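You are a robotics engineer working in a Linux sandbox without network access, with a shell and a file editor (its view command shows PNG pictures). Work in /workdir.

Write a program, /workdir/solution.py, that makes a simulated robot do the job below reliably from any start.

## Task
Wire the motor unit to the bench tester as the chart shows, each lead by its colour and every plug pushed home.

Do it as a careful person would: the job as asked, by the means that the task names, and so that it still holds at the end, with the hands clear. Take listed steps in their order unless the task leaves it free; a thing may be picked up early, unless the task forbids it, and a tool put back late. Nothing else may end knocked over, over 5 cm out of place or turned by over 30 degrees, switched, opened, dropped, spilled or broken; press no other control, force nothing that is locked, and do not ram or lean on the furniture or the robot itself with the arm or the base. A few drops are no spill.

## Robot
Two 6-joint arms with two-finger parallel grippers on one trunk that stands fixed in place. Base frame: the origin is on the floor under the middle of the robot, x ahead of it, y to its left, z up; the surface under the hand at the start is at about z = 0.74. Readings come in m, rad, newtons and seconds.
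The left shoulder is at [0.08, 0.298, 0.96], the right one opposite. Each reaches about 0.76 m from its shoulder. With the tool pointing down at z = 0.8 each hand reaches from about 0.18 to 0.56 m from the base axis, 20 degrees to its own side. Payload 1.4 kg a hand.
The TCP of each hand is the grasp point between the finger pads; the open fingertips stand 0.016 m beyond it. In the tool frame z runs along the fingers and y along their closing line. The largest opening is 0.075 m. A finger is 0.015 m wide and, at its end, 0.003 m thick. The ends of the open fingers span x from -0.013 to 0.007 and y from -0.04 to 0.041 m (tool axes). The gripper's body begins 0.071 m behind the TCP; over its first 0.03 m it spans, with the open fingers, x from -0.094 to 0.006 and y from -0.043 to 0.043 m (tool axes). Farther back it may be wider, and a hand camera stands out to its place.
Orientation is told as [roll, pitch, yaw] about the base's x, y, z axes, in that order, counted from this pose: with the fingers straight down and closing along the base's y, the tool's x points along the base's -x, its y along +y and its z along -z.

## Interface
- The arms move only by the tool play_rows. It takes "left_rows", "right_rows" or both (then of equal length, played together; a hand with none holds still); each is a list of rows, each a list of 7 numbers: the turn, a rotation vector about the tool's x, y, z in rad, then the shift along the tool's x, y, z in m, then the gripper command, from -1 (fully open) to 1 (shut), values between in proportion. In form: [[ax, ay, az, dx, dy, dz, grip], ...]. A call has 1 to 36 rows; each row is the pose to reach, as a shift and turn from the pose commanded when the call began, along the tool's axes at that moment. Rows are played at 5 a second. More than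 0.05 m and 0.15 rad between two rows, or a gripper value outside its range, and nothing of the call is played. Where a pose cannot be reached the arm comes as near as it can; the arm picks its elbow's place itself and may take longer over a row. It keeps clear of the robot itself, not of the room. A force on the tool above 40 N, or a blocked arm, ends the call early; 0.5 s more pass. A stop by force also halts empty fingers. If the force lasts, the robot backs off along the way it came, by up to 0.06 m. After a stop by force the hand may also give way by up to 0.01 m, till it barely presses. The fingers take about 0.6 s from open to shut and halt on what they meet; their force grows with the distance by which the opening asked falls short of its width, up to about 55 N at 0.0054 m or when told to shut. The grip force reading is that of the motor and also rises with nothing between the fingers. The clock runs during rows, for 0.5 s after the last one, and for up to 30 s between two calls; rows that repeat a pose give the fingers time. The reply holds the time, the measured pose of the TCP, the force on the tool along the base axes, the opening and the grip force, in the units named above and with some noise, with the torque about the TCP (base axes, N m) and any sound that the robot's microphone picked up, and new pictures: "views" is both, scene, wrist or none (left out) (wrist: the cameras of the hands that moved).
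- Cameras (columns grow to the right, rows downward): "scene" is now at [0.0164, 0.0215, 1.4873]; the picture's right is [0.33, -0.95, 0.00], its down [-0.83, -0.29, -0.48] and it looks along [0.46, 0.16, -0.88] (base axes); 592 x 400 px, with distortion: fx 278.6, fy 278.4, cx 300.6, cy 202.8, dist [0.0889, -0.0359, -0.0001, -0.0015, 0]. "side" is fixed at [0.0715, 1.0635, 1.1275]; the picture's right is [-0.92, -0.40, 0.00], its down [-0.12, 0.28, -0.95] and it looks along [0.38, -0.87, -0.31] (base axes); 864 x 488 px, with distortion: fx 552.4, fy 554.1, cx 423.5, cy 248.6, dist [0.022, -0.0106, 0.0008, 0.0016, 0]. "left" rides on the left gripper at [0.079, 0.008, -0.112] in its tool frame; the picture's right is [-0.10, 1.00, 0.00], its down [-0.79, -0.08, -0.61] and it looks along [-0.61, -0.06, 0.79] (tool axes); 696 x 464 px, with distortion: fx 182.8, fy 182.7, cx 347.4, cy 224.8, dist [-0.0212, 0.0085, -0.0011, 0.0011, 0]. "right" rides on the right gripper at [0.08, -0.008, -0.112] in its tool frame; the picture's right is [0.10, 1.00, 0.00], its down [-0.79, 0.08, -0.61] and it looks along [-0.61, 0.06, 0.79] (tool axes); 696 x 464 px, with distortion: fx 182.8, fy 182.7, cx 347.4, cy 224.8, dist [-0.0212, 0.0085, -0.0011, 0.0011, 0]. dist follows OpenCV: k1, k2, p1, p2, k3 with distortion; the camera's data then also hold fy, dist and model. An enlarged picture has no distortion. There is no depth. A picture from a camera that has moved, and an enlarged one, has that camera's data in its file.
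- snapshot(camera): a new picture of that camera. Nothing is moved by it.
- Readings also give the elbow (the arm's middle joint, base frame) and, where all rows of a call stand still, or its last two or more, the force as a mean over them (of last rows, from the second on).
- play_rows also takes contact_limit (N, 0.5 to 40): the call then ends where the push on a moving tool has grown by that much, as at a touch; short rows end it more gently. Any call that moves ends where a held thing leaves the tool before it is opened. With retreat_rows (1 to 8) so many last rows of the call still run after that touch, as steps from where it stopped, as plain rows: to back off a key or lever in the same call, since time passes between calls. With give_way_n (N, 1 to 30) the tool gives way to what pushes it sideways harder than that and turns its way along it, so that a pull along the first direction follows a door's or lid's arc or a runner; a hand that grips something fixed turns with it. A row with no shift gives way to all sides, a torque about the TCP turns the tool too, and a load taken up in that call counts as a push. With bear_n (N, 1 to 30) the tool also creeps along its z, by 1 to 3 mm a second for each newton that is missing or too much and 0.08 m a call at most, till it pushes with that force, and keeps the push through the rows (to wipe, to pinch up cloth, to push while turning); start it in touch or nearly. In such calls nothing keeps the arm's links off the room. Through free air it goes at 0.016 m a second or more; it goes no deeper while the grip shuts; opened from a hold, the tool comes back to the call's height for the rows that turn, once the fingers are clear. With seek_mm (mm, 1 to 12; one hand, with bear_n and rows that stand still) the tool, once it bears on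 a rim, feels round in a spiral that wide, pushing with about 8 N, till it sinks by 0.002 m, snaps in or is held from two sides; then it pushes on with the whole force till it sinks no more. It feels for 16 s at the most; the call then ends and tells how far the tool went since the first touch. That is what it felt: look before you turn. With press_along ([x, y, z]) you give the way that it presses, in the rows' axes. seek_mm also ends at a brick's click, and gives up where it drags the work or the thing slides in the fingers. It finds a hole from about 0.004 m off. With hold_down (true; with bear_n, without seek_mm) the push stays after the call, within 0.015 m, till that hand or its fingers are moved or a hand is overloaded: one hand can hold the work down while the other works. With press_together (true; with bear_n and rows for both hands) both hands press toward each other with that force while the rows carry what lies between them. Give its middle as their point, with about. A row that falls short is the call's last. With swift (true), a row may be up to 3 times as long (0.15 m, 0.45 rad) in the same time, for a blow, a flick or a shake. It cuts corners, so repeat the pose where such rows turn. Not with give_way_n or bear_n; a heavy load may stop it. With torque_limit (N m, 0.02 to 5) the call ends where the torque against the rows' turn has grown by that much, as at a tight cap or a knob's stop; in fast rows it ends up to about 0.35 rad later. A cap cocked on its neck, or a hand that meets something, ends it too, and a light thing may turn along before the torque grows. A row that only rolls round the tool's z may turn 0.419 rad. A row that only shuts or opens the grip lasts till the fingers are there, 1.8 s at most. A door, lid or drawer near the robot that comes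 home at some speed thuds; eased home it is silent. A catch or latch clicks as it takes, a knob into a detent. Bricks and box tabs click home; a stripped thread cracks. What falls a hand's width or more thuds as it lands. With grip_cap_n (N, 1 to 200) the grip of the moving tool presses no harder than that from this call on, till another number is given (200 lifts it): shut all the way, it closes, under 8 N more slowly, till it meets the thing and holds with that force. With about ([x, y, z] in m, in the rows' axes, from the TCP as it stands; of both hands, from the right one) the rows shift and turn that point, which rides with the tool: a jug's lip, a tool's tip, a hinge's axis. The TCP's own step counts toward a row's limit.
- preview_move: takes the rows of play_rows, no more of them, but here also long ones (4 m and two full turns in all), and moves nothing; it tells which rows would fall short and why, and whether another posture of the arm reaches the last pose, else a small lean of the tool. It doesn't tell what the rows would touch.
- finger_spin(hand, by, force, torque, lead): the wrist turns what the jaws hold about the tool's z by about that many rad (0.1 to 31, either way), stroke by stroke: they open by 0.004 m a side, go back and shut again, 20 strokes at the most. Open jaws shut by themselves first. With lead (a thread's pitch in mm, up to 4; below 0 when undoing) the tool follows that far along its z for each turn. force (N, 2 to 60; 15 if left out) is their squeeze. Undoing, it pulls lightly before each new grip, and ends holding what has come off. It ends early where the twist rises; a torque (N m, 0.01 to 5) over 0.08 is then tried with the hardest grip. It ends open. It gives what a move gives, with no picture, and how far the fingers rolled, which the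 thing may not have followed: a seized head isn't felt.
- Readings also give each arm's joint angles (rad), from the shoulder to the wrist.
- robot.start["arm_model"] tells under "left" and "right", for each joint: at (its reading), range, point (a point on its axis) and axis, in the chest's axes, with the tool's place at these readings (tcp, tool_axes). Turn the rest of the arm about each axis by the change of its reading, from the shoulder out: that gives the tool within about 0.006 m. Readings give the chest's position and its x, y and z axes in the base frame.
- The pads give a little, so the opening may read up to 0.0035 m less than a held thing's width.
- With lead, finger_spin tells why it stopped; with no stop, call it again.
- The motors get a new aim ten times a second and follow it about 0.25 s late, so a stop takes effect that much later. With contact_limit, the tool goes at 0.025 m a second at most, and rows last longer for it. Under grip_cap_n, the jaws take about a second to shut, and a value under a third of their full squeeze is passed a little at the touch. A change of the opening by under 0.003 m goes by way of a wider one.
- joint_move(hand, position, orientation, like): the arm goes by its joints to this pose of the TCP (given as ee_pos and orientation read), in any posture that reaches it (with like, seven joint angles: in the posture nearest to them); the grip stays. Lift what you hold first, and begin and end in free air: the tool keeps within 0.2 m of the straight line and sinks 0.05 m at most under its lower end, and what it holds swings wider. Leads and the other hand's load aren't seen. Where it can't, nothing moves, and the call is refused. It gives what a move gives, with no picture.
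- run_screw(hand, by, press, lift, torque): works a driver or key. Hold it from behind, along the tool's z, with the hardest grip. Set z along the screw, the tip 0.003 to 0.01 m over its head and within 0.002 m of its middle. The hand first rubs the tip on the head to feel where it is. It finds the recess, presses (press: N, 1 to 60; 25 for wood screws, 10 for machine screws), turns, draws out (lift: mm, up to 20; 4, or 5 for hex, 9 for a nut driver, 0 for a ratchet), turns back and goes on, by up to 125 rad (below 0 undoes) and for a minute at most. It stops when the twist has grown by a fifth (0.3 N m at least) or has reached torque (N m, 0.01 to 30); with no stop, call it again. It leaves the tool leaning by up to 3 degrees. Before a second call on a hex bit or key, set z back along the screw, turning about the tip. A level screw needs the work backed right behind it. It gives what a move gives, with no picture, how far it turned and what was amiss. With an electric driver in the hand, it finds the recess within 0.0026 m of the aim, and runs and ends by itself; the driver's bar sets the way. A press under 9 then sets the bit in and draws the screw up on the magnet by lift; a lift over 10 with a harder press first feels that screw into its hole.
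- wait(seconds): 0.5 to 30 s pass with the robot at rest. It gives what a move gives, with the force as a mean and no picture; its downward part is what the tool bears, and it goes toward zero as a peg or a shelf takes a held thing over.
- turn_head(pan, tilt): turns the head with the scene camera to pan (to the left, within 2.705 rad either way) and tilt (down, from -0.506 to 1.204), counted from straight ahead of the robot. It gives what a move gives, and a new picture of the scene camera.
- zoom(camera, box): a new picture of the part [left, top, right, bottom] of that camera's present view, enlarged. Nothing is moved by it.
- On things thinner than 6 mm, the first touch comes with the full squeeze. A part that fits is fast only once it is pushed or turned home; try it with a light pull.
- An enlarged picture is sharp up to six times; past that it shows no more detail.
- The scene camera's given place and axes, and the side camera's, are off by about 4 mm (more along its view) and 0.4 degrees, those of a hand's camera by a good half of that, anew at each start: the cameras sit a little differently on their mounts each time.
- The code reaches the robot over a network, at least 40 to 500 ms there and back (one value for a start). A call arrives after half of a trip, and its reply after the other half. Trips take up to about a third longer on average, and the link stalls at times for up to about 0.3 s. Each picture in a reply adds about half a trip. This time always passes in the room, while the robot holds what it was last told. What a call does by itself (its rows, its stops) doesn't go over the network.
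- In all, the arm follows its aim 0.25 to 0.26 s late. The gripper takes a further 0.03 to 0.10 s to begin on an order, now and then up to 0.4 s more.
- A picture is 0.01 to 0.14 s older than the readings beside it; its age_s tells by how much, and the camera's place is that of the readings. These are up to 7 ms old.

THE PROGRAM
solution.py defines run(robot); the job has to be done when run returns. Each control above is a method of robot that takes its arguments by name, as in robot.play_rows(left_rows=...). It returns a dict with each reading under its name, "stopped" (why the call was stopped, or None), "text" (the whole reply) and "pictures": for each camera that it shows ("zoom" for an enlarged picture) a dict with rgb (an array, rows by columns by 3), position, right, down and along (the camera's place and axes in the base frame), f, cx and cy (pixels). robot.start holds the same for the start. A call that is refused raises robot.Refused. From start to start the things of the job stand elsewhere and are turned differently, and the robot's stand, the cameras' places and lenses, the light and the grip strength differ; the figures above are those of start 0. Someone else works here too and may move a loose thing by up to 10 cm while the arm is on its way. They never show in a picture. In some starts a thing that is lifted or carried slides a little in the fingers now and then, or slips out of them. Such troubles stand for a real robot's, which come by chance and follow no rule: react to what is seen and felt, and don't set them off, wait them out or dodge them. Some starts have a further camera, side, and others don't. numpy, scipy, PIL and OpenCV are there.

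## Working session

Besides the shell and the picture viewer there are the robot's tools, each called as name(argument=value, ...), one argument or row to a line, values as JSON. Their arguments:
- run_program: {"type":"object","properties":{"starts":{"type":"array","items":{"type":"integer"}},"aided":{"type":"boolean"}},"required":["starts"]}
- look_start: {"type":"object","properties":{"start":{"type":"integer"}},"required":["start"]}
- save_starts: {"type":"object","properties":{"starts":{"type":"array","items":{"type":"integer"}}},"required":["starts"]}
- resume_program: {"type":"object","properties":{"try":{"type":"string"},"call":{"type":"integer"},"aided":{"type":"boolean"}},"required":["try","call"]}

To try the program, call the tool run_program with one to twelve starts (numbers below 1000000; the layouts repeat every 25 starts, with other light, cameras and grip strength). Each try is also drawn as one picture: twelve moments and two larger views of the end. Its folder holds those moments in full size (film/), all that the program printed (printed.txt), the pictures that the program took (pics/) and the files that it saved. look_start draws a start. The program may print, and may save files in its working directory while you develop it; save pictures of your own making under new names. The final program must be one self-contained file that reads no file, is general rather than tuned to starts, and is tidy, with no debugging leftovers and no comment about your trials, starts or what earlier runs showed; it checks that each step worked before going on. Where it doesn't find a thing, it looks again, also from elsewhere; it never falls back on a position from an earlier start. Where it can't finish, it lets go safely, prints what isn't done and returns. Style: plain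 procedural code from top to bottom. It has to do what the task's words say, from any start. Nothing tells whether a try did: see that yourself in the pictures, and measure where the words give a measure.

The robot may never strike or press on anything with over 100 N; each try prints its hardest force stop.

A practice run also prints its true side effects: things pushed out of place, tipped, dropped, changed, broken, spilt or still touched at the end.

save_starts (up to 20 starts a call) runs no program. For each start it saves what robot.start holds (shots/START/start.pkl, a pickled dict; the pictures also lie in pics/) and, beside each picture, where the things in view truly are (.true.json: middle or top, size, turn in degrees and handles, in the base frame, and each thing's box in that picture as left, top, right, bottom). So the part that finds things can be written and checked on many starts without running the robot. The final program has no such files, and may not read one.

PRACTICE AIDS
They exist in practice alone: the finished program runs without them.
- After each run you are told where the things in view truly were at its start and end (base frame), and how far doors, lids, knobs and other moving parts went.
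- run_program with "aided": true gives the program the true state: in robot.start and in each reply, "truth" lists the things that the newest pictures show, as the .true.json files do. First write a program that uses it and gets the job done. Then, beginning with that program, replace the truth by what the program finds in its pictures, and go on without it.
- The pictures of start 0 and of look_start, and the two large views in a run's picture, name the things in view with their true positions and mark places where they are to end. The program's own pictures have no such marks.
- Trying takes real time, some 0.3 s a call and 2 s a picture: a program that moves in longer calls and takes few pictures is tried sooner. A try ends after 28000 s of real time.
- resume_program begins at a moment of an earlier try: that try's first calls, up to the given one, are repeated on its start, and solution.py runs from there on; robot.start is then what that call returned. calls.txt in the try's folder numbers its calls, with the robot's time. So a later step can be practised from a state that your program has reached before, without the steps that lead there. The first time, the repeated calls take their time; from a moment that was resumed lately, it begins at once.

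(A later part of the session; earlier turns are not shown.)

View /workdir/tmp/m0.png

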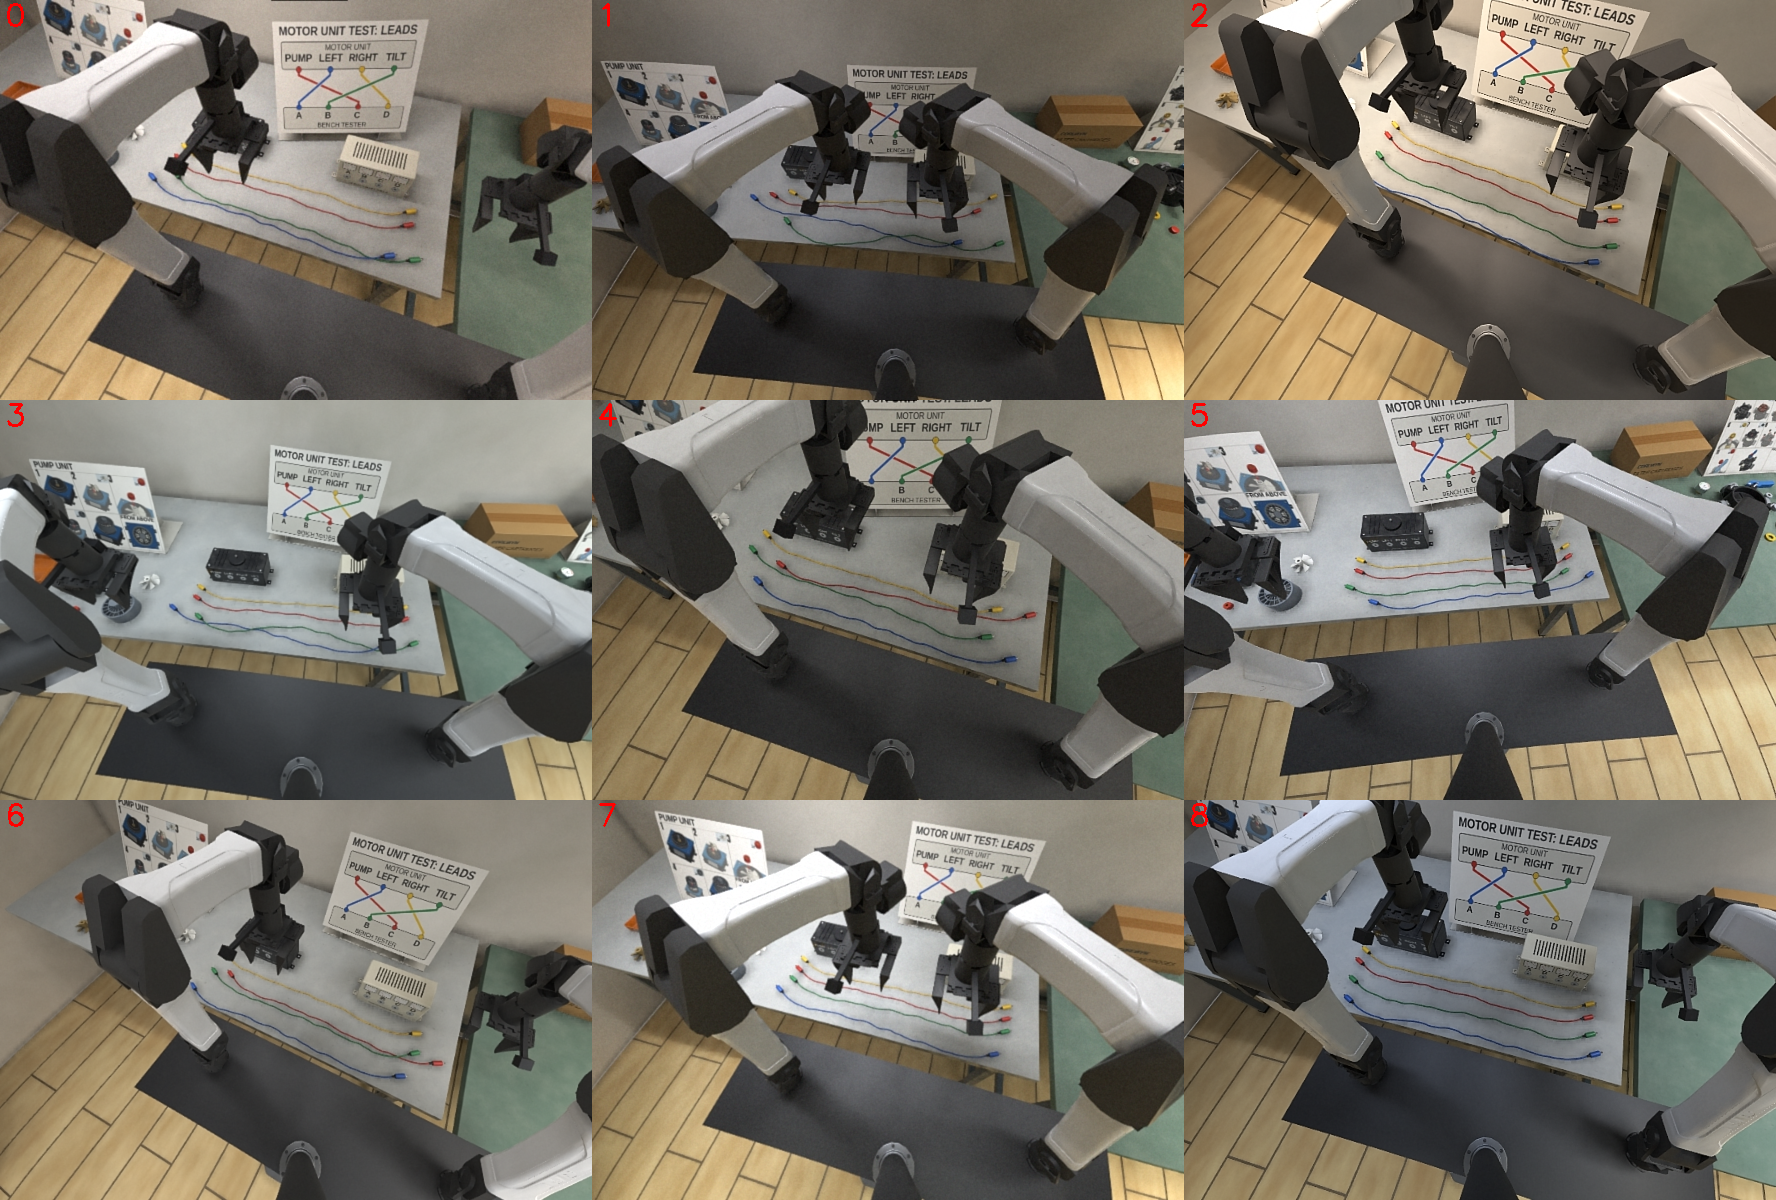

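View /workdir/tmp/m1.png

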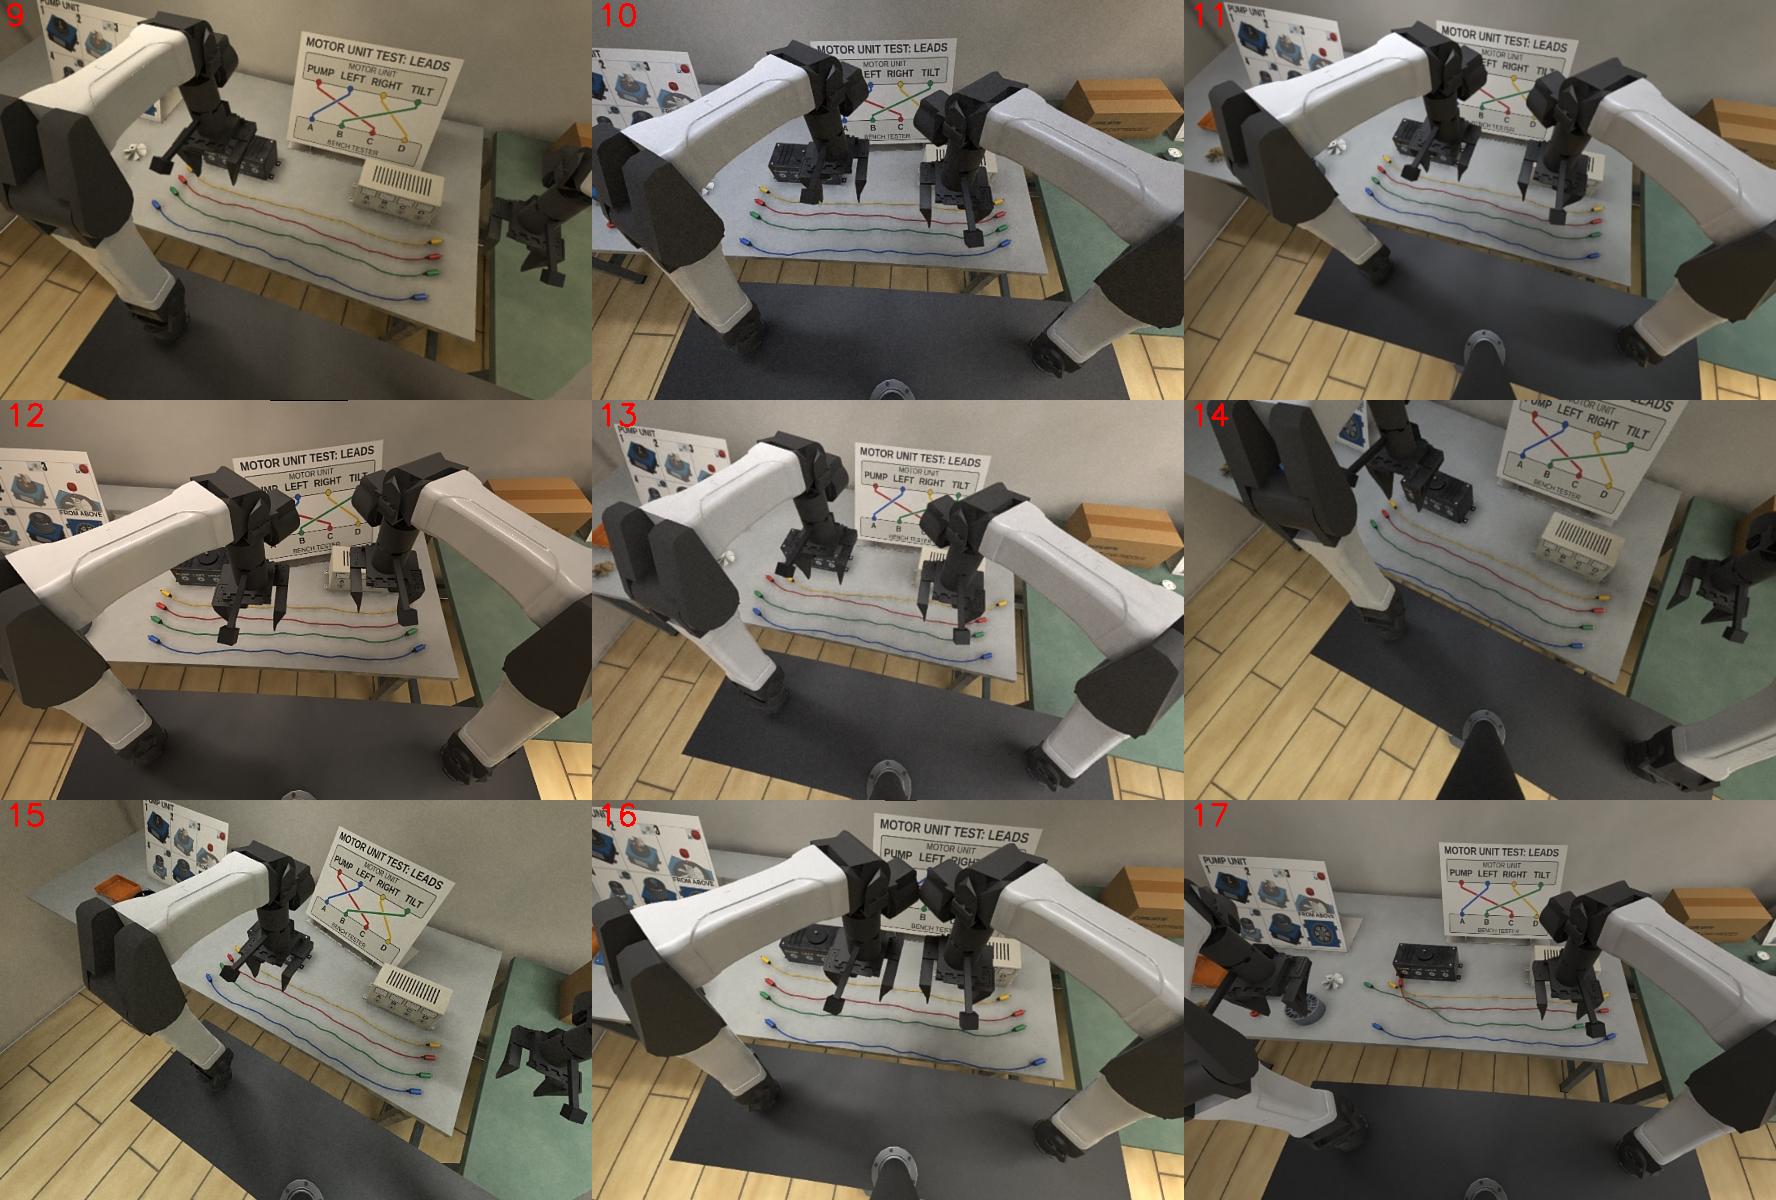

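View /workdir/tmp/m2.png

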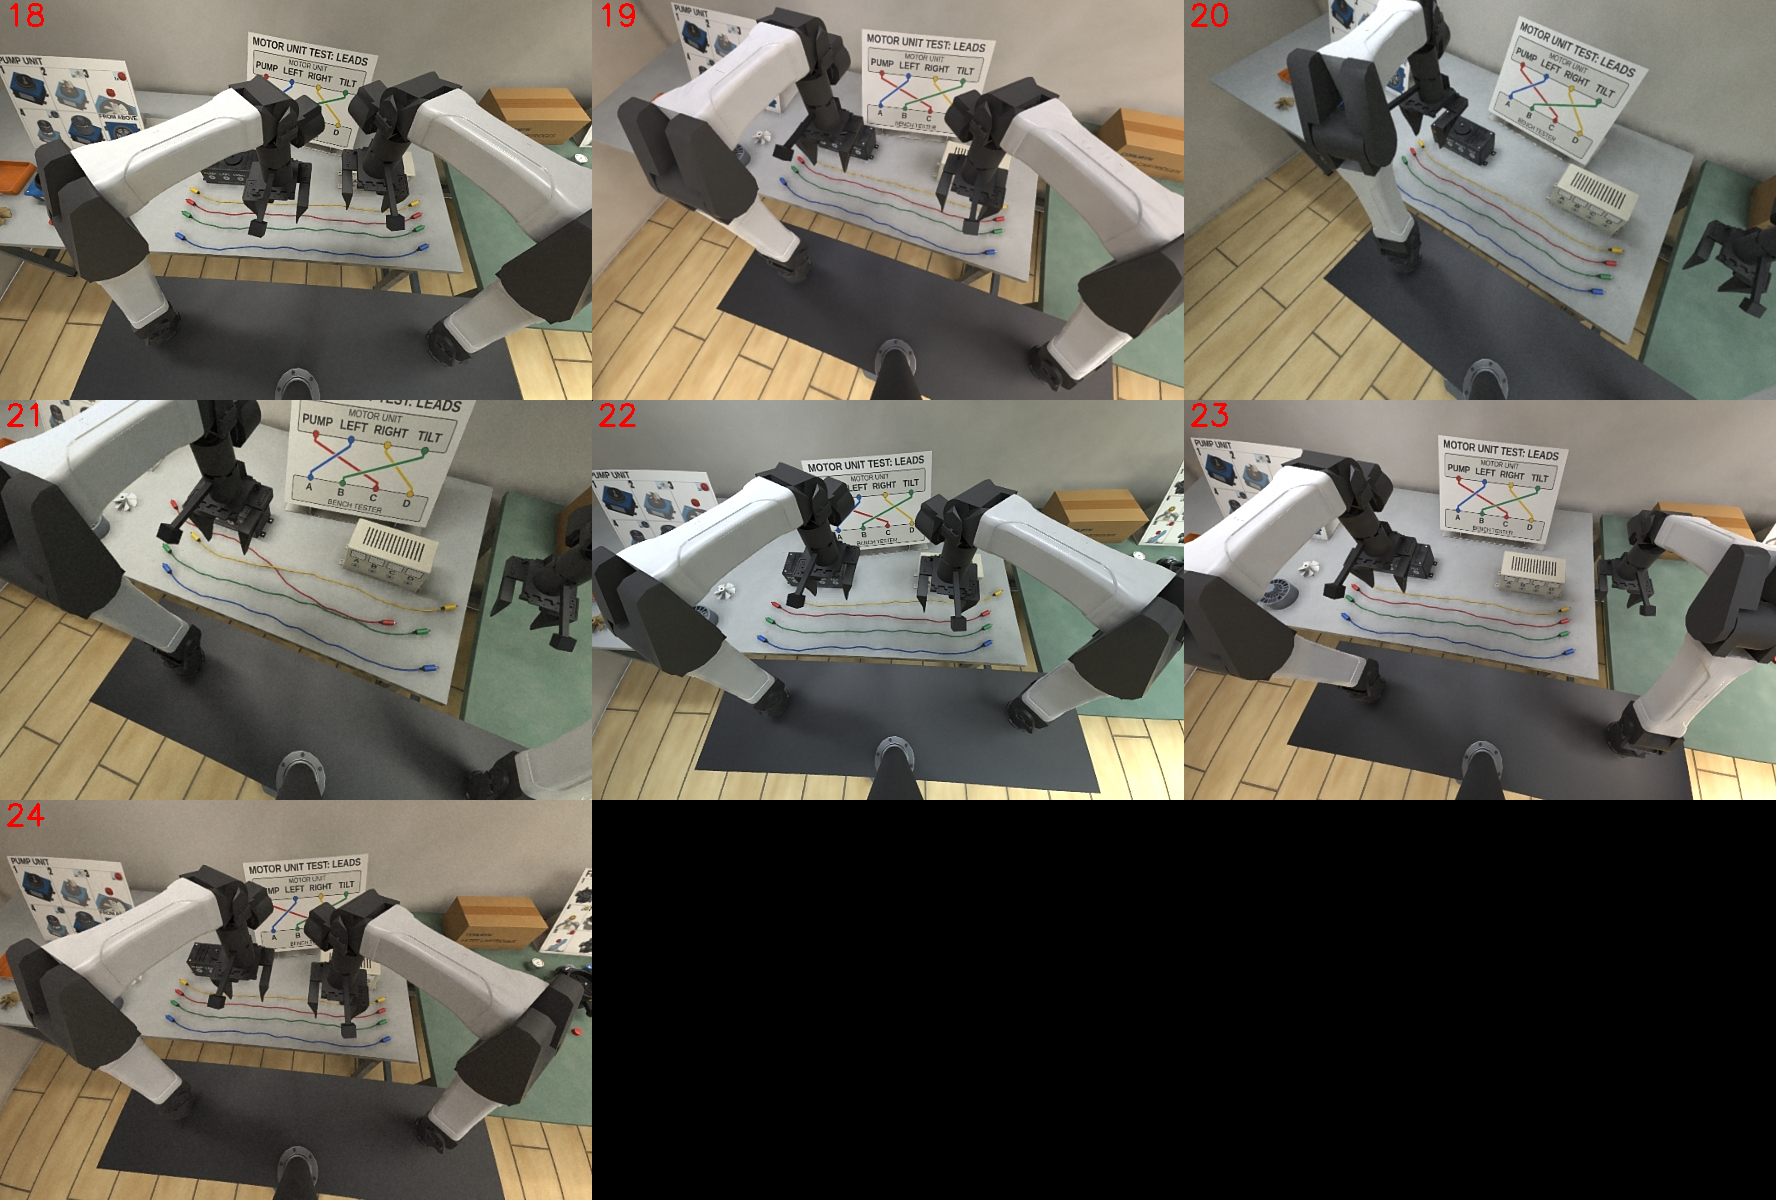

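```bash
cd /workdir; python3 -c "
import json,glob
for i in range(25):
    T={}
    for f in glob.glob(f'shots/{i}/pics/*.true.json'):
        for t in json.load(open(f))['things']:
            if 'lead' in t['name']: continue
            T[(t['name'],tuple(t['centre']))]=t
    print(i,' | '.join('%s %.3f %.3f %.3f y%d'%(k[0][:2],*k[1],v.get('yaw',0)) for k,v in sorted(T.items(),key=lambda kv:(kv[0][1][1]>0.15,-kv[0][1][0]))))
"
python3 -c "
import pickle,cv2,numpy as np
ims=[]
for i in range(25):
    s=pickle.load(open(f'shots/{i}/start.pkl','rb'))
    im=s['pictures']['side']['rgb'][:,:,::-1].copy()
    cv2.putText(im,str(i),(5,25),0,1,(0,0,255),2)
    ims.append(im)
for k in range(4):
    g=ims[k*6:(k+1)*6]
    cv2.imwrite(f'tmp/s{k}.png',np.vstack([np.hstack(g[r*2:r*2+2]) for r in range(3)]))
"
```

```text
0 ye 0.479 -0.153 0.747 y-152 | re 0.433 -0.153 0.747 y-152 | gr 0.336 -0.184 0.747 y-155 | bl 0.325 -0.119 0.747 y-152 | ye 0.479 0.593 0.747 y-28 | re 0.433 0.593 0.747 y-28 | gr 0.372 0.562 0.747 y-31 | bl 0.341 0.627 0.747 y-29
1 ye 0.498 -0.317 0.747 y-148 | re 0.433 -0.253 0.747 y-152 | gr 0.316 -0.315 0.747 y-155 | bl 0.307 -0.181 0.747 y-160 | ye 0.450 0.428 0.747 y-24 | re 0.433 0.493 0.747 y-28 | bl 0.416 0.558 0.747 y-34 | gr 0.334 0.411 0.747 y-42
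2 ye 0.429 -0.203 0.747 y-152 | re 0.383 -0.203 0.747 y-152 | gr 0.308 -0.218 0.747 y-152 | bl 0.245 -0.184 0.747 y-152 | ye 0.429 0.543 0.747 y-28 | re 0.383 0.543 0.747 y-28 | gr 0.306 0.529 0.747 y-28 | bl 0.250 0.562 0.747 y-28
3 ye 0.479 -0.303 0.747 y-152 | re 0.433 -0.303 0.747 y-152 | gr 0.345 -0.323 0.747 y-151 | bl 0.329 -0.229 0.747 y-151 | ne 0.480 0.640 0.752 y-80 | ye 0.479 0.443 0.747 y-28 | re 0.433 0.443 0.747 y-28 | bl 0.383 0.511 0.747 y-33 | gr 0.358 0.411 0.747 y-33 | ou 0.355 0.670 0.770 y-90
4 re 0.411 -0.266 0.747 y-147 | ye 0.399 -0.175 0.747 y-155 | gr 0.309 -0.161 0.747 y-156 | bl 0.267 -0.231 0.747 y-152 | ye 0.433 0.571 0.747 y-31 | gr 0.368 0.583 0.747 y-32 | re 0.345 0.478 0.747 y-22 | bl 0.273 0.516 0.747 y-28
5 ye 0.529 -0.353 0.747 y-152 | re 0.483 -0.353 0.747 y-152 | gr 0.424 -0.329 0.747 y-152 | bl 0.402 -0.411 0.747 y-149 | ne 0.530 0.590 0.752 y-80 | ye 0.529 0.393 0.747 y-28 | re 0.483 0.393 0.747 y-28 | gr 0.422 0.417 0.747 y-28 | ou 0.405 0.620 0.770 y-90 | bl 0.360 0.334 0.747 y-25
6 ye 0.426 -0.186 0.747 y-152 | re 0.359 -0.264 0.747 y-152 | gr 0.359 -0.197 0.747 y-140 | bl 0.271 -0.176 0.747 y-150 | ye 0.431 0.560 0.747 y-28 | re 0.353 0.483 0.747 y-27 | gr 0.337 0.543 0.747 y-27 | bl 0.250 0.571 0.747 y-26
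7 ye 0.479 -0.253 0.747 y-152 | re 0.433 -0.253 0.747 y-152 | gr 0.387 -0.253 0.747 y-152 | bl 0.301 -0.226 0.747 y-155 | ye 0.479 0.493 0.747 y-28 | re 0.433 0.493 0.747 y-28 | gr 0.387 0.493 0.747 y-28 | bl 0.336 0.520 0.747 y-31
8 wi 0.693 0.097 0.891 y-90 | ye 0.429 -0.203 0.747 y-152 | re 0.383 -0.203 0.747 y-152 | gr 0.330 -0.215 0.747 y-151 | bl 0.276 -0.233 0.747 y-150 | ye 0.429 0.543 0.747 y-28 | re 0.383 0.543 0.747 y-28 | gr 0.315 0.532 0.747 y-27 | bl 0.249 0.513 0.747 y-26
9 ye 0.479 -0.203 0.747 y-152 | re 0.433 -0.203 0.747 y-152 | gr 0.387 -0.203 0.747 y-152 | bl 0.315 -0.182 0.747 y-153 | ye 0.479 0.543 0.747 y-28 | re 0.433 0.543 0.747 y-28 | gr 0.387 0.543 0.747 y-28 | bl 0.329 0.565 0.747 y-29
10 ye 0.479 -0.303 0.747 y-152 | re 0.433 -0.303 0.747 y-152 | gr 0.387 -0.303 0.747 y-152 | bl 0.339 -0.303 0.747 y-149 | ye 0.479 0.443 0.747 y-28 | re 0.433 0.443 0.747 y-28 | gr 0.387 0.443 0.747 y-28 | bl 0.300 0.442 0.747 y-25
11 ye 0.429 -0.253 0.747 y-152 | re 0.383 -0.253 0.747 y-152 | gr 0.337 -0.253 0.747 y-152 | bl 0.269 -0.253 0.747 y-154 | ye 0.429 0.493 0.747 y-28 | re 0.383 0.493 0.747 y-28 | gr 0.337 0.493 0.747 y-28 | bl 0.290 0.493 0.747 y-30
12 ye 0.479 -0.303 0.747 y-152 | re 0.433 -0.303 0.747 y-152 | gr 0.387 -0.303 0.747 y-152 | bl 0.337 -0.317 0.747 y-151 | ye 0.479 0.443 0.747 y-28 | re 0.433 0.443 0.747 y-28 | gr 0.387 0.443 0.747 y-28 | bl 0.325 0.430 0.747 y-27
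13 ye 0.512 -0.266 0.747 y-147 | re 0.433 -0.203 0.747 y-152 | gr 0.379 -0.196 0.747 y-151 | bl 0.314 -0.223 0.747 y-151 | ye 0.449 0.478 0.747 y-23 | re 0.433 0.543 0.747 y-28 | gr 0.365 0.550 0.747 y-27 | bl 0.302 0.523 0.747 y-27
14 ye 0.429 -0.153 0.747 y-152 | re 0.383 -0.153 0.747 y-152 | gr 0.320 -0.143 0.747 y-153 | bl 0.257 -0.135 0.747 y-151 | ye 0.429 0.593 0.747 y-28 | re 0.383 0.593 0.747 y-28 | gr 0.331 0.604 0.747 y-29 | bl 0.249 0.612 0.747 y-27
15 ye 0.479 -0.153 0.747 y-152 | re 0.433 -0.153 0.747 y-152 | gr 0.375 -0.157 0.747 y-153 | bl 0.317 -0.148 0.747 y-152 | ye 0.479 0.593 0.747 y-28 | re 0.433 0.593 0.747 y-28 | gr 0.384 0.590 0.747 y-29 | bl 0.321 0.599 0.747 y-28
16 ye 0.428 -0.264 0.747 y-154 | re 0.383 -0.303 0.747 y-152 | gr 0.337 -0.303 0.747 y-152 | bl 0.248 -0.348 0.747 y-152 | ye 0.459 0.482 0.747 y-30 | re 0.383 0.443 0.747 y-28 | gr 0.337 0.443 0.747 y-28 | bl 0.253 0.398 0.747 y-28
17 ye 0.540 -0.371 0.747 y-151 | re 0.480 -0.359 0.747 y-166 | gr 0.415 -0.271 0.747 y-164 | bl 0.386 -0.364 0.747 y-150 | re 0.543 0.351 0.748 y-68 | ye 0.530 0.376 0.747 y-27 | ne 0.530 0.590 0.752 y-80 | gr 0.524 0.461 0.747 y-25 | ou 0.405 0.620 0.770 y-90 | bl 0.365 0.383 0.747 y-26
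18 ye 0.479 -0.353 0.747 y-152 | re 0.433 -0.353 0.747 y-152 | gr 0.387 -0.353 0.747 y-152 | bl 0.325 -0.356 0.747 y-151 | ye 0.479 0.393 0.747 y-28 | re 0.433 0.393 0.747 y-28 | gr 0.387 0.393 0.747 y-28 | bl 0.310 0.391 0.747 y-27
19 ye 0.479 -0.203 0.747 y-152 | re 0.433 -0.203 0.747 y-152 | gr 0.387 -0.203 0.747 y-152 | bl 0.309 -0.191 0.747 y-153 | ye 0.479 0.543 0.747 y-28 | re 0.433 0.543 0.747 y-28 | gr 0.387 0.543 0.747 y-28 | bl 0.327 0.556 0.747 y-29
20 ye 0.429 -0.153 0.747 y-152 | re 0.383 -0.153 0.747 y-152 | gr 0.337 -0.153 0.747 y-152 | bl 0.287 -0.150 0.747 y-151 | ye 0.429 0.593 0.747 y-28 | re 0.383 0.593 0.747 y-28 | gr 0.337 0.593 0.747 y-28 | bl 0.268 0.597 0.747 y-27
21 ye 0.457 -0.216 0.747 y-147 | gr 0.363 -0.166 0.747 y-150 | re 0.353 -0.081 0.747 y-161 | bl 0.277 -0.204 0.747 y-152 | re 0.479 0.648 0.747 y-36 | ye 0.397 0.525 0.747 y-23 | gr 0.330 0.579 0.747 y-26 | bl 0.273 0.543 0.747 y-28
22 ye 0.469 -0.359 0.747 y-148 | re 0.383 -0.303 0.747 y-152 | gr 0.331 -0.301 0.747 y-151 | bl 0.273 -0.294 0.747 y-151 | ye 0.417 0.386 0.747 y-24 | re 0.383 0.443 0.747 y-28 | gr 0.322 0.446 0.747 y-27 | bl 0.256 0.452 0.747 y-27
23 ye 0.429 -0.203 0.747 y-152 | re 0.383 -0.203 0.747 y-152 | gr 0.337 -0.203 0.747 y-152 | bl 0.279 -0.220 0.747 y-151 | ye 0.429 0.543 0.747 y-28 | re 0.383 0.543 0.747 y-28 | gr 0.337 0.543 0.747 y-28 | bl 0.269 0.526 0.747 y-27
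24 ye 0.479 -0.253 0.747 y-152 | re 0.433 -0.253 0.747 y-152 | gr 0.387 -0.253 0.747 y-152 | bl 0.324 -0.260 0.747 y-152 | ye 0.479 0.493 0.747 y-28 | re 0.433 0.493 0.747 y-28 | gr 0.387 0.493 0.747 y-28 | bl 0.327 0.486 0.747 y-28
```

View /workdir/tmp/s0.png

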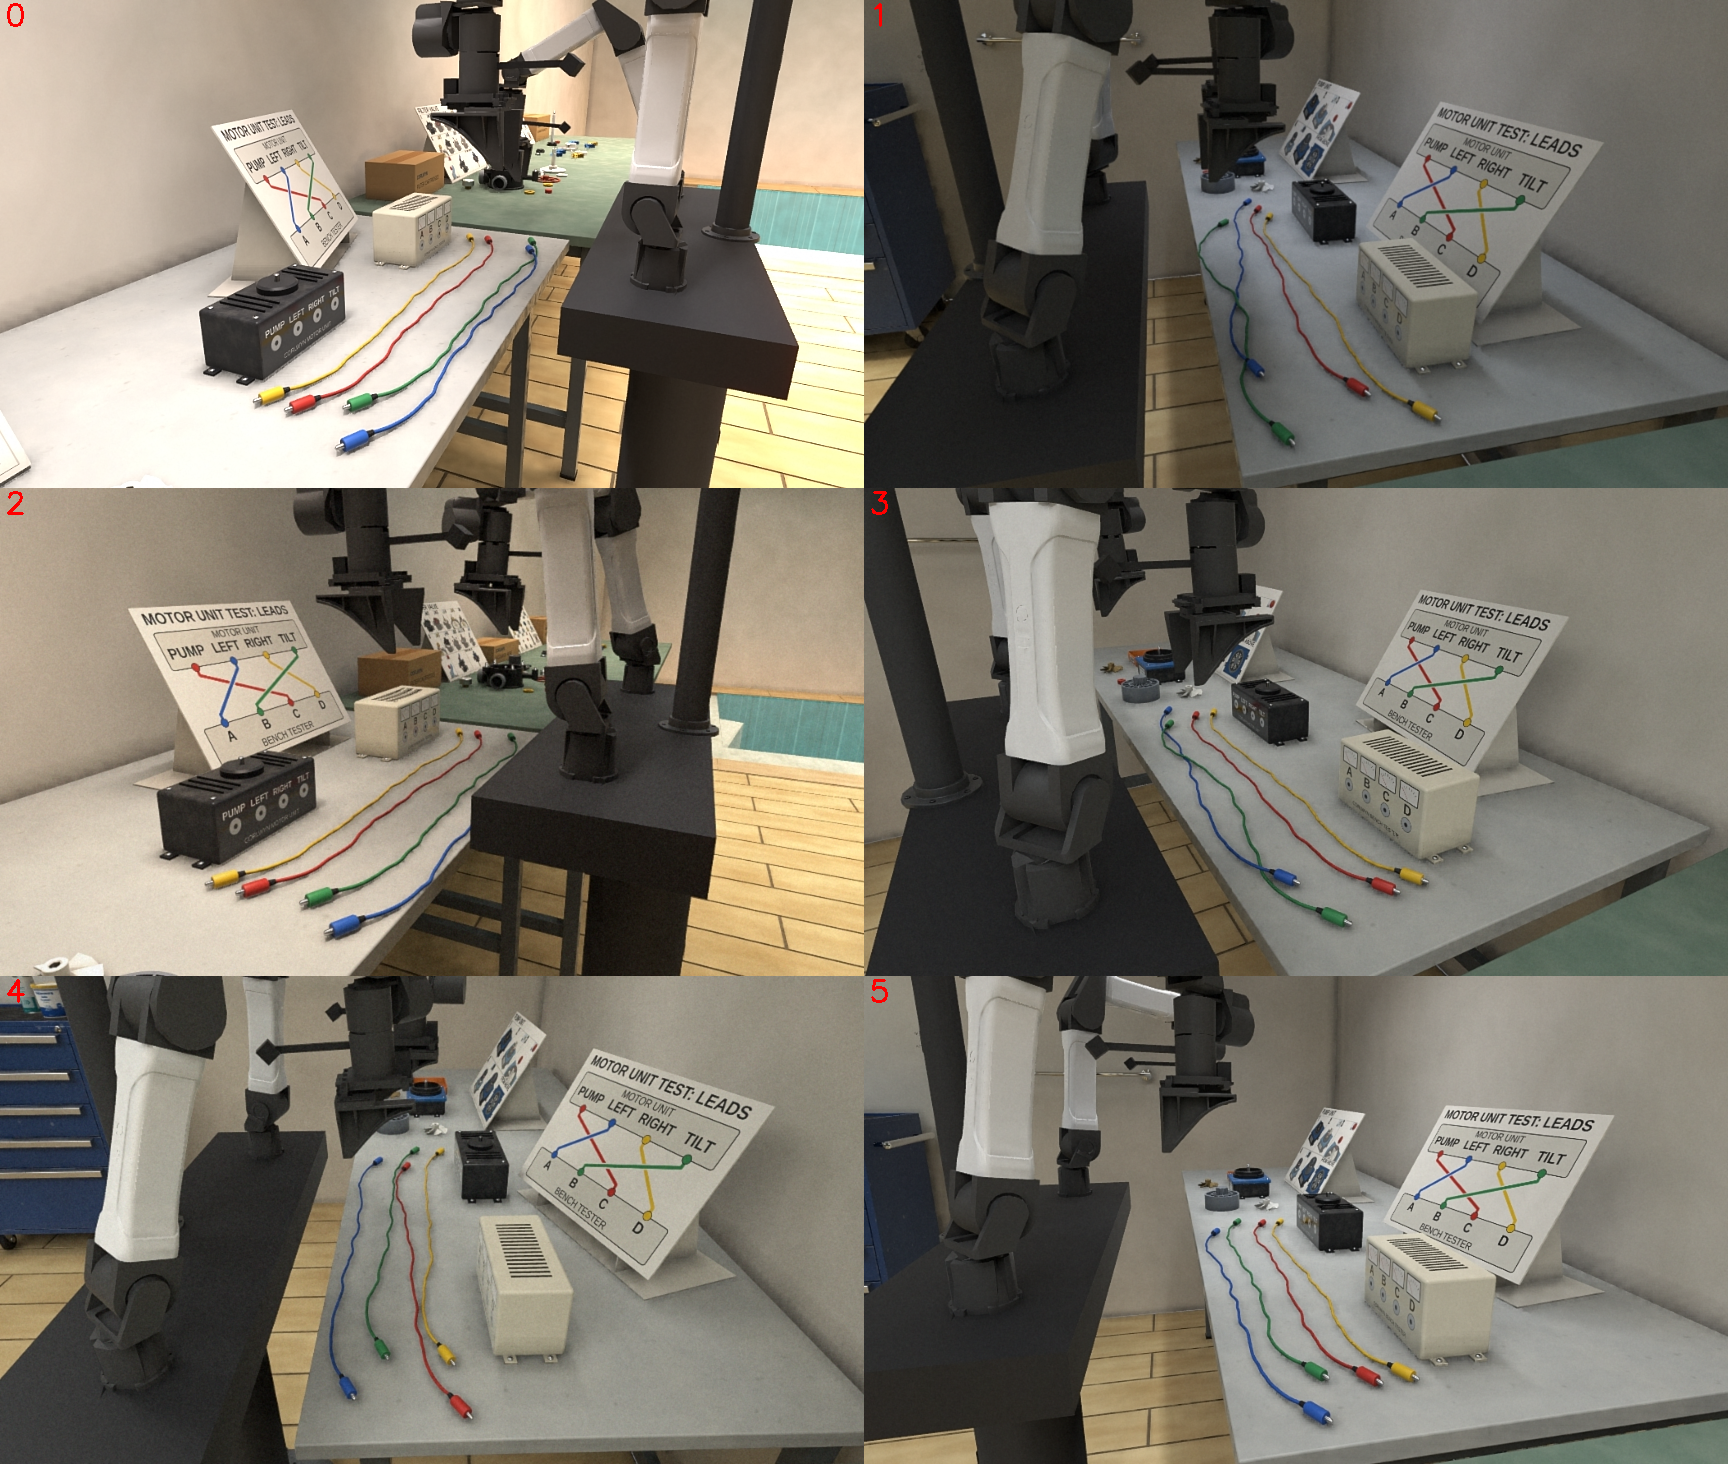

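```bash
cd /workdir; cat > lib0.py <<'EOF'
import numpy as np, cv2, pickle
from scipy.spatial.transform import Rotation as Rot
R0 = np.diag([-1., 1., -1.])
def rpy2R(o): return Rot.from_euler('xyz', o).as_matrix() @ R0
def R2rpy(R): return Rot.from_matrix(R @ R0).as_euler('xyz')
def hand_R(yaw, tilt): return rpy2R([0, -tilt, yaw])
def pose(r, h): return np.array(r[h + '_ee_pos']), rpy2R(r[h + '_orientation'])
def rows_to(p0, R0_, p1, R1, g, step=0.03, astep=0.12, hold=1):
    d = R0_.T @ (p1 - p0); w = Rot.from_matrix(R0_.T @ R1).as_rotvec()
    n = int(max(1, np.ceil(np.linalg.norm(d) / step), np.ceil(np.linalg.norm(w) / astep)))
    rows = [list(w * k / n) + list(d * k / n) + [g] for k in range(1, n + 1)]
    return [[float(x) for x in r] for r in rows + [rows[-1]] * hold]
def project(pic, P):
    P = np.atleast_2d(P) - pic['position']
    Q = np.c_[P @ pic['right'], P @ pic['down'], P @ pic['along']]
    K = np.array([[pic['f'], 0, pic['cx']], [0, pic.get('fy', pic['f']), pic['cy']], [0, 0, 1]])
    return cv2.projectPoints(Q, np.zeros(3), np.zeros(3), K, np.array(pic.get('dist', np.zeros(5)), float))[0][:, 0]
EOF
cat > ex1.py <<'EOF'
LOG=[]
def run(robot):
    st={'r':robot.start}
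    def call(name,**k):
        r=getattr(robot,name)(**k)
        LOG.append((name,k,r))
        print('---',name,{a:b for a,b in k.items() if 'rows' not in a}); print(r['text'])
        if 'left_ee_pos' in r: st['r']=r
        return r
    def go(h,p,R,g=-1,**k):
        p0,Rr=pose(st['r'],h)
        return call('play_rows',**{h+'_rows':rows_to(p0,Rr,np.array(p),R,g)},**k)
    go('left',[0.22,0.60,1.0],hand_R(0.8,0.))
    r=call('snapshot',camera='scene'); pic=r['pictures']['scene']
    print({k:v for k,v in r.items() if k!='pictures'})
    for P,w in (([0.56,0.46,0.78],60),([0.56,-0.06,0.78],60),([0.74,0.15,0.89],100),([0.41,-0.16,0.747],60)):
        u,v=project(pic,P)[0]
        r=call('zoom',camera='scene',box=[int(u-w),int(v-w*.67),int(u+w),int(v+w*.67)])
        print({k:v for k,v in r['pictures']['zoom'].items() if k!='rgb'},r['pictures']['zoom']['rgb'].shape)
    go('left',[0.42,0.46,0.90],hand_R(0,0.5))
    go('left',[0.46,0.46,0.80],hand_R(0,0.5),g=0.6,views='both')
    r=call('zoom',camera='left',box=[260,150,440,270])
    r=call('zoom',camera='left',box=[200,120,500,320])
    r=call('snapshot',camera='side'); pic=r['pictures']['side']
    u,v=project(pic,[0.46,0.46,0.84])[0]
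    r=call('zoom',camera='side',box=[int(u-200),int(v-130),int(u+200),int(v+130)])
    u,v=project(pic,[0.43,0.593,0.747])[0]
    r=call('zoom',camera='side',box=[int(u-60),int(v-40),int(u+60),int(v+40)])
    go('right',[0.42,-0.06,0.90],hand_R(0,0.5))
    go('right',[0.46,-0.06,0.80],hand_R(0,0.5),g=0.6,views='both')
    r=call('zoom',camera='right',box=[260,150,440,270])
    r=call('zoom',camera='right',box=[200,120,500,320])
    pickle.dump(LOG,open('log.pkl','wb'))
EOF
cat lib0.py ex1.py > solution.py
```

```text
(no output)
```

run_program(
  starts=[0],
  aided=true,
)

```text
start 0: the program ran to its end; ended at 23 s after 17 calls; force stops 0; side effects: none; picture: runs/003_start0/film.png
truly, at the start (base frame, m): red lead middle [0.404, 0.22, 0.743]; red plug middle [0.433, 0.593, 0.747], turned -28.0 degrees; red plug middle [0.433, -0.153, 0.747], turned -152.0 degrees; blue lead middle [0.304, 0.255, 0.743]; blue plug middle [0.341, 0.627, 0.747], turned -29.0 degrees; blue plug middle [0.325, -0.119, 0.747], turned -152.0 degrees; yellow lead middle [0.45, 0.22, 0.743]; yellow plug middle [0.479, 0.593, 0.747], turned -28.0 degrees; yellow plug middle [0.479, -0.153, 0.747], turned -152.0 degrees; green lead middle [0.324, 0.19, 0.743]; green plug middle [0.372, 0.562, 0.747], turned -31.0 degrees; green plug middle [0.336, -0.184, 0.747], turned -155.0 degrees
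truly, at the end (base frame, m): red lead middle [0.404, 0.22, 0.743]; red plug middle [0.433, 0.593, 0.747], turned -28.0 degrees; red plug middle [0.433, -0.153, 0.747], turned -152.0 degrees; blue lead middle [0.304, 0.255, 0.743]; blue plug middle [0.341, 0.627, 0.747], turned -29.0 degrees; blue plug middle [0.325, -0.119, 0.747], turned -152.0 degrees; yellow lead middle [0.45, 0.22, 0.743]; yellow plug middle [0.479, 0.593, 0.747], turned -28.0 degrees; yellow plug middle [0.479, -0.153, 0.747], turned -152.0 degrees; green lead middle [0.324, 0.19, 0.743]; green plug middle [0.372, 0.562, 0.747], turned -31.0 degrees; green plug middle [0.336, -0.184, 0.747], turned -155.0 degrees; new impeller middle [0.48, 0.79, 0.752], turned -80.0 degrees; wiring chart middle [0.77, 0.146, 0.891], turned -71.0 degrees; outlet guard middle [0.355, 0.82, 0.77], turned -90.0 degrees
oints allow a turn about the tool's z of: [1.745, -2.443]
chest position: [0.0001, 0.0001, 0.96]
chest axes: [[1.0, 0.0, 0.0], [0.0, 1.0, 0.0], [0.0, 0.0, 1.0]]
head pan, tilt: [0.332, 1.065]
--- zoom {'camera': 'left', 'box': [260, 150, 440, 270]}
3.80 times; it has an f, cx and cy of its own
--- zoom {'camera': 'left', 'box': [200, 120, 500, 320]}
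2.26 times; it has an f, cx and cy of its own
--- snapshot {'camera': 'side'}
taken
--- zoom {'camera': 'side', 'box': [140, 158, 540, 418]}
1.88 times; it has an f, cx and cy of its own
--- zoom {'camera': 'side', 'box': [246, 363, 366, 443]}
6.12 times; it has an f, cx and cy of its own
--- play_rows {}
time: 19.0
left_ee_pos: [0.4612, 0.459, 0.8031]
left_orientation: [-0.002, -0.503, -0.011]
left_force: [-1.0, 0.1, 1.4]
left_torque: [0.0, 0.04, -0.05]
left_grip_width: 0.0148
left_grip_force: 0.0
left_joint angles: [-0.417, 0.546, 0.0, 1.899, 0.232, 1.368, -0.38]
left_elbow: [0.2039, 0.3641, 1.1861]
right_ee_pos: [0.4191, -0.0603, 0.8989]
right_orientation: [0.0, -0.499, 0.009]
right_force: [0.7, 0.4, 1.1]
right_torque: [-0.02, 0.07, 0.04]
right_grip_width: 0.075
right_grip_force: 0.1
right_joint angles: [0.644, 0.412, 0.0, 1.672, 0.644, 1.859, 0.574]
right_elbow: [0.1599, -0.2242, 1.202]
right joints allow a turn about the tool's z of: [1.396, -2.793]
chest position: [0.0001, 0.0001, 0.96]
chest axes: [[1.0, 0.0, 0.0], [0.0, 1.0, 0.0], [0.0, 0.0, 1.0]]
head pan, tilt: [0.332, 1.065]
--- play_rows {'views': 'both'}
time: 21.0
left_ee_pos: [0.4611, 0.4589, 0.803]
left_orientation: [-0.002, -0.503, -0.011]
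left_force: [-1.1, -0.7, 1.4]
left_torque: [-0.02, 0.04, 0.0]
left_grip_width: 0.0148
left_grip_force: 0.0
left_joint angles: [-0.417, 0.546, 0.0, 1.899, 0.232, 1.368, -0.38]
left_elbow: [0.2039, 0.3641, 1.1861]
right_ee_pos: [0.4608, -0.0604, 0.8036]
right_orientation: [-0.004, -0.501, -0.007]
right_force: [-4.0, -2.9, 0.7]
right_torque: [-0.09, 0.01, -0.05]
right_grip_width: 0.0146
right_grip_force: 0.2
right_joint angles: [0.59, 0.674, 0.0, 1.669, 0.375, 1.848, 0.539]
right_elbow: [0.2141, -0.1971, 1.1659]
right joints allow a turn about the tool's z of: [1.396, -2.618]
chest position: [0.0001, 0.0001, 0.96]
chest axes: [[1.0, 0.0, 0.0], [0.0, 1.0, 0.0], [0.0, 0.0, 1.0]]
head pan, tilt: [0.332, 1.065]
--- zoom {'camera': 'right', 'box': [260, 150, 440, 270]}
3.80 times; it has an f, cx and cy of its own
--- zoom {'camera': 'right', 'box': [200, 120, 500, 320]}
2.26 times; it has an f, cx and cy of its own
```

```bash
cd /workdir; ls -R runs/003_start0; cat runs/003_start0/calls.txt; grep -v -e chest -e elbow -e 'head pan' runs/003_start0/printed.txt | cut -c1-400 | head -60
```

```text
runs/003_start0:
calls.txt
film
film.png
log.pkl
pics
printed.txt
solution.py

runs/003_start0/film:
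00_0s.png
01_4s.png
02_4s.png
03_10s.png
04_10s.png
05_12s.png
06_12s.png
07_19s.png
08_19s.png
09_21s.png
10_21s.png
11_23s.png

runs/003_start0/pics:
000_left.json
000_left.png
000_right.json
000_right.png
000_scene.json
000_scene.png
000_side.json
000_side.png
002_scene.json
002_scene.png
003_zoom.json
003_zoom.png
004_zoom.json
004_zoom.png
005_zoom.json
005_zoom.png
006_zoom.json
006_zoom.png
009_left.json
009_left.png
009_scene.json
009_scene.png
010_zoom.json
010_zoom.png
011_zoom.json
011_zoom.png
012_side.json
012_side.png
013_zoom.json
013_zoom.png
014_zoom.json
014_zoom.png
017_right.json
017_right.png
017_scene.json
017_scene.png
018_zoom.json
018_zoom.png
019_zoom.json
019_zoom.png
1 3.2 s play_rows
2 3.7 s snapshot
3 4.3 s zoom
4 5.0 s zoom
5 5.7 s zoom
6 6.4 s zoom
7 9.6 s play_rows
8 11.7 s play_rows
9 12.6 s zoom
10 13.5 s zoom
11 14.2 s snapshot
12 15.0 s zoom
13 15.8 s zoom
14 19.0 s play_rows
15 21.0 s play_rows
16 22.0 s zoom
17 22.7 s zoom
--- play_rows {}
time: 3.2
left_ee_pos: [0.2198, 0.6024, 1.0012]
left_orientation: [0.002, -0.002, 0.798]
left_force: [-2.7, -4.8, -2.3]
left_torque: [0.02, -0.01, -0.01]
left_grip_width: 0.075
left_grip_force: 0.1
left_joint angles: [-1.051, 0.456, 0.0, 1.18, 1.506, 1.571, -0.253]
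right_ee_pos: [0.3974, -0.3012, 0.8848]
right_orientation: [-0.003, 0.005, 0.003]
right_force: [-0.9, 0.2, -0.9]
right_torque: [0.02, -0.04, -0.01]
right_grip_width: 0.075
right_grip_force: 0.0
right_joint angles: [-0.002, 0.473, 0.0, 1.62, 1.054, 1.574, -0.005]
left joints allow a turn about the tool's z of: [1.745, -2.443]
--- snapshot {'camera': 'scene'}
taken
{'stopped': None, 'text': 'taken', 'taken': '', 'truth': [{'name': 'red lead', 'centre': [0.404, 0.22, 0.743], 'corners': [[0.422, -0.133, 0.747], [0.422, -0.133, 0.747], [0.422, 0.573, 0.747], [0.422, 0.573, 0.747]], 'top_z': 0.747}, {'name': 'red plug', 'centre': [0.433, 0.593, 0.747], 'size': [0.015, 0.015, 0.046], 'yaw': -28.0, 'tilt': 90, 'foot_top_z': [0.737, 0.757]}, {'name': 'red plug', 'c
--- zoom {'camera': 'scene', 'box': [169, 92, 289, 173]}
4.97 times; it has an f, cx and cy of its own
{'position': array([0.0164, 0.0215, 1.4873]), 'right': array([ 0.3258, -0.9454,  0.    ]), 'down': array([-0.8272, -0.2851, -0.4842]), 'along': array([ 0.4577,  0.1577, -0.875 ]), 'f': 1385.5, 'cx': 644.8, 'cy': 544.1, 'age_s': 0.032} (399, 592, 3)
--- zoom {'camera': 'scene', 'box': [324, 135, 444, 215]}
5.01 times; it has an f, cx and cy of its own
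{'position': array([0.0164, 0.0215, 1.4873]), 'right': array([ 0.3258, -0.9454,  0.    ]), 'down': array([-0.8272, -0.2851, -0.4842]), 'along': array([ 0.4577,  0.1577, -0.875 ]), 'f': 1395.1, 'cx': -114.9, 'cy': 337.6, 'age_s': 0.039} (399, 592, 3)
--- zoom {'camera': 'scene', 'box': [237, 24, 437, 158]}
3.01 times; it has an f, cx and cy of its own
{'position': array([0.0164, 0.0215, 1.4873]), 'right': array([ 0.3258, -0.9454,  0.    ]), 'down': array([-0.8272, -0.2851, -0.4842]), 'along': array([ 0.4577,  0.1577, -0.875 ]), 'f': 837.2, 'cx': 189.5, 'cy': 526.4, 'age_s': 0.042} (399, 592, 3)
--- zoom {'camera': 'scene', 'box': [346, 192, 466, 272]}
5.01 times; it has an f, cx and cy of its own
{'position': array([0.0164, 0.0215, 1.4873]), 'right': array([ 0.3258, -0.9454,  0.    ]), 'down': array([-0.8272, -0.2851, -0.4842]), 'along': array([ 0.4577,  0.1577, -0.875 ]), 'f': 1396.4, 'cx': -222.2, 'cy': 54.1, 'age_s': 0.022} (399, 592, 3)
--- play_rows {}
time: 9.6
left_ee_pos: [0.4209, 0.4583, 0.9002]
left_orientation: [-0.002, -0.499, 0.01]
left_force: [-0.4, 0.7, 2.0]
left_torque: [-0.03, 0.03, 0.03]
left_grip_width: 0.075
left_grip_force: 0.0
left_joint angles: [-0.459, 0.251, 0.0, 1.89, 0.543, 1.36, -0.4]
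right_ee_pos: [0.3974, -0.3013, 0.8848]
right_orientation: [-0.003, 0.005, 0.003]
right_force: [-1.2, 0.1, -0.5]
right_torque: [-0.02, -0.01, -0.04]
right_grip_width: 0.075
right_grip_force: 0.1
right_joint angles: [-0.002, 0.473, 0.0, 1.62, 1.054, 1.574, -0.005]
left joints allow a turn about the tool's z of: [1.571, -2.618]
--- play_rows {'views': 'both'}
time: 11.7
left_ee_pos: [0.4615, 0.4592, 0.8035]
left_orientation: [-0.002, -0.504, -0.011]
left_force: [-0.9, 0.4, 2.8]
left_torque: [-0.02, 0.03, -0.05]
left_grip_width: 0.0148
left_grip_force: 0.1
left_joint angles: [-0.419, 0.545, 0.0, 1.899, 0.232, 1.368, -0.38]
right_ee_pos: [0.3974, -0.3013, 0.8848]
right_orientation: [-0.003, 0.005, 0.003]
```

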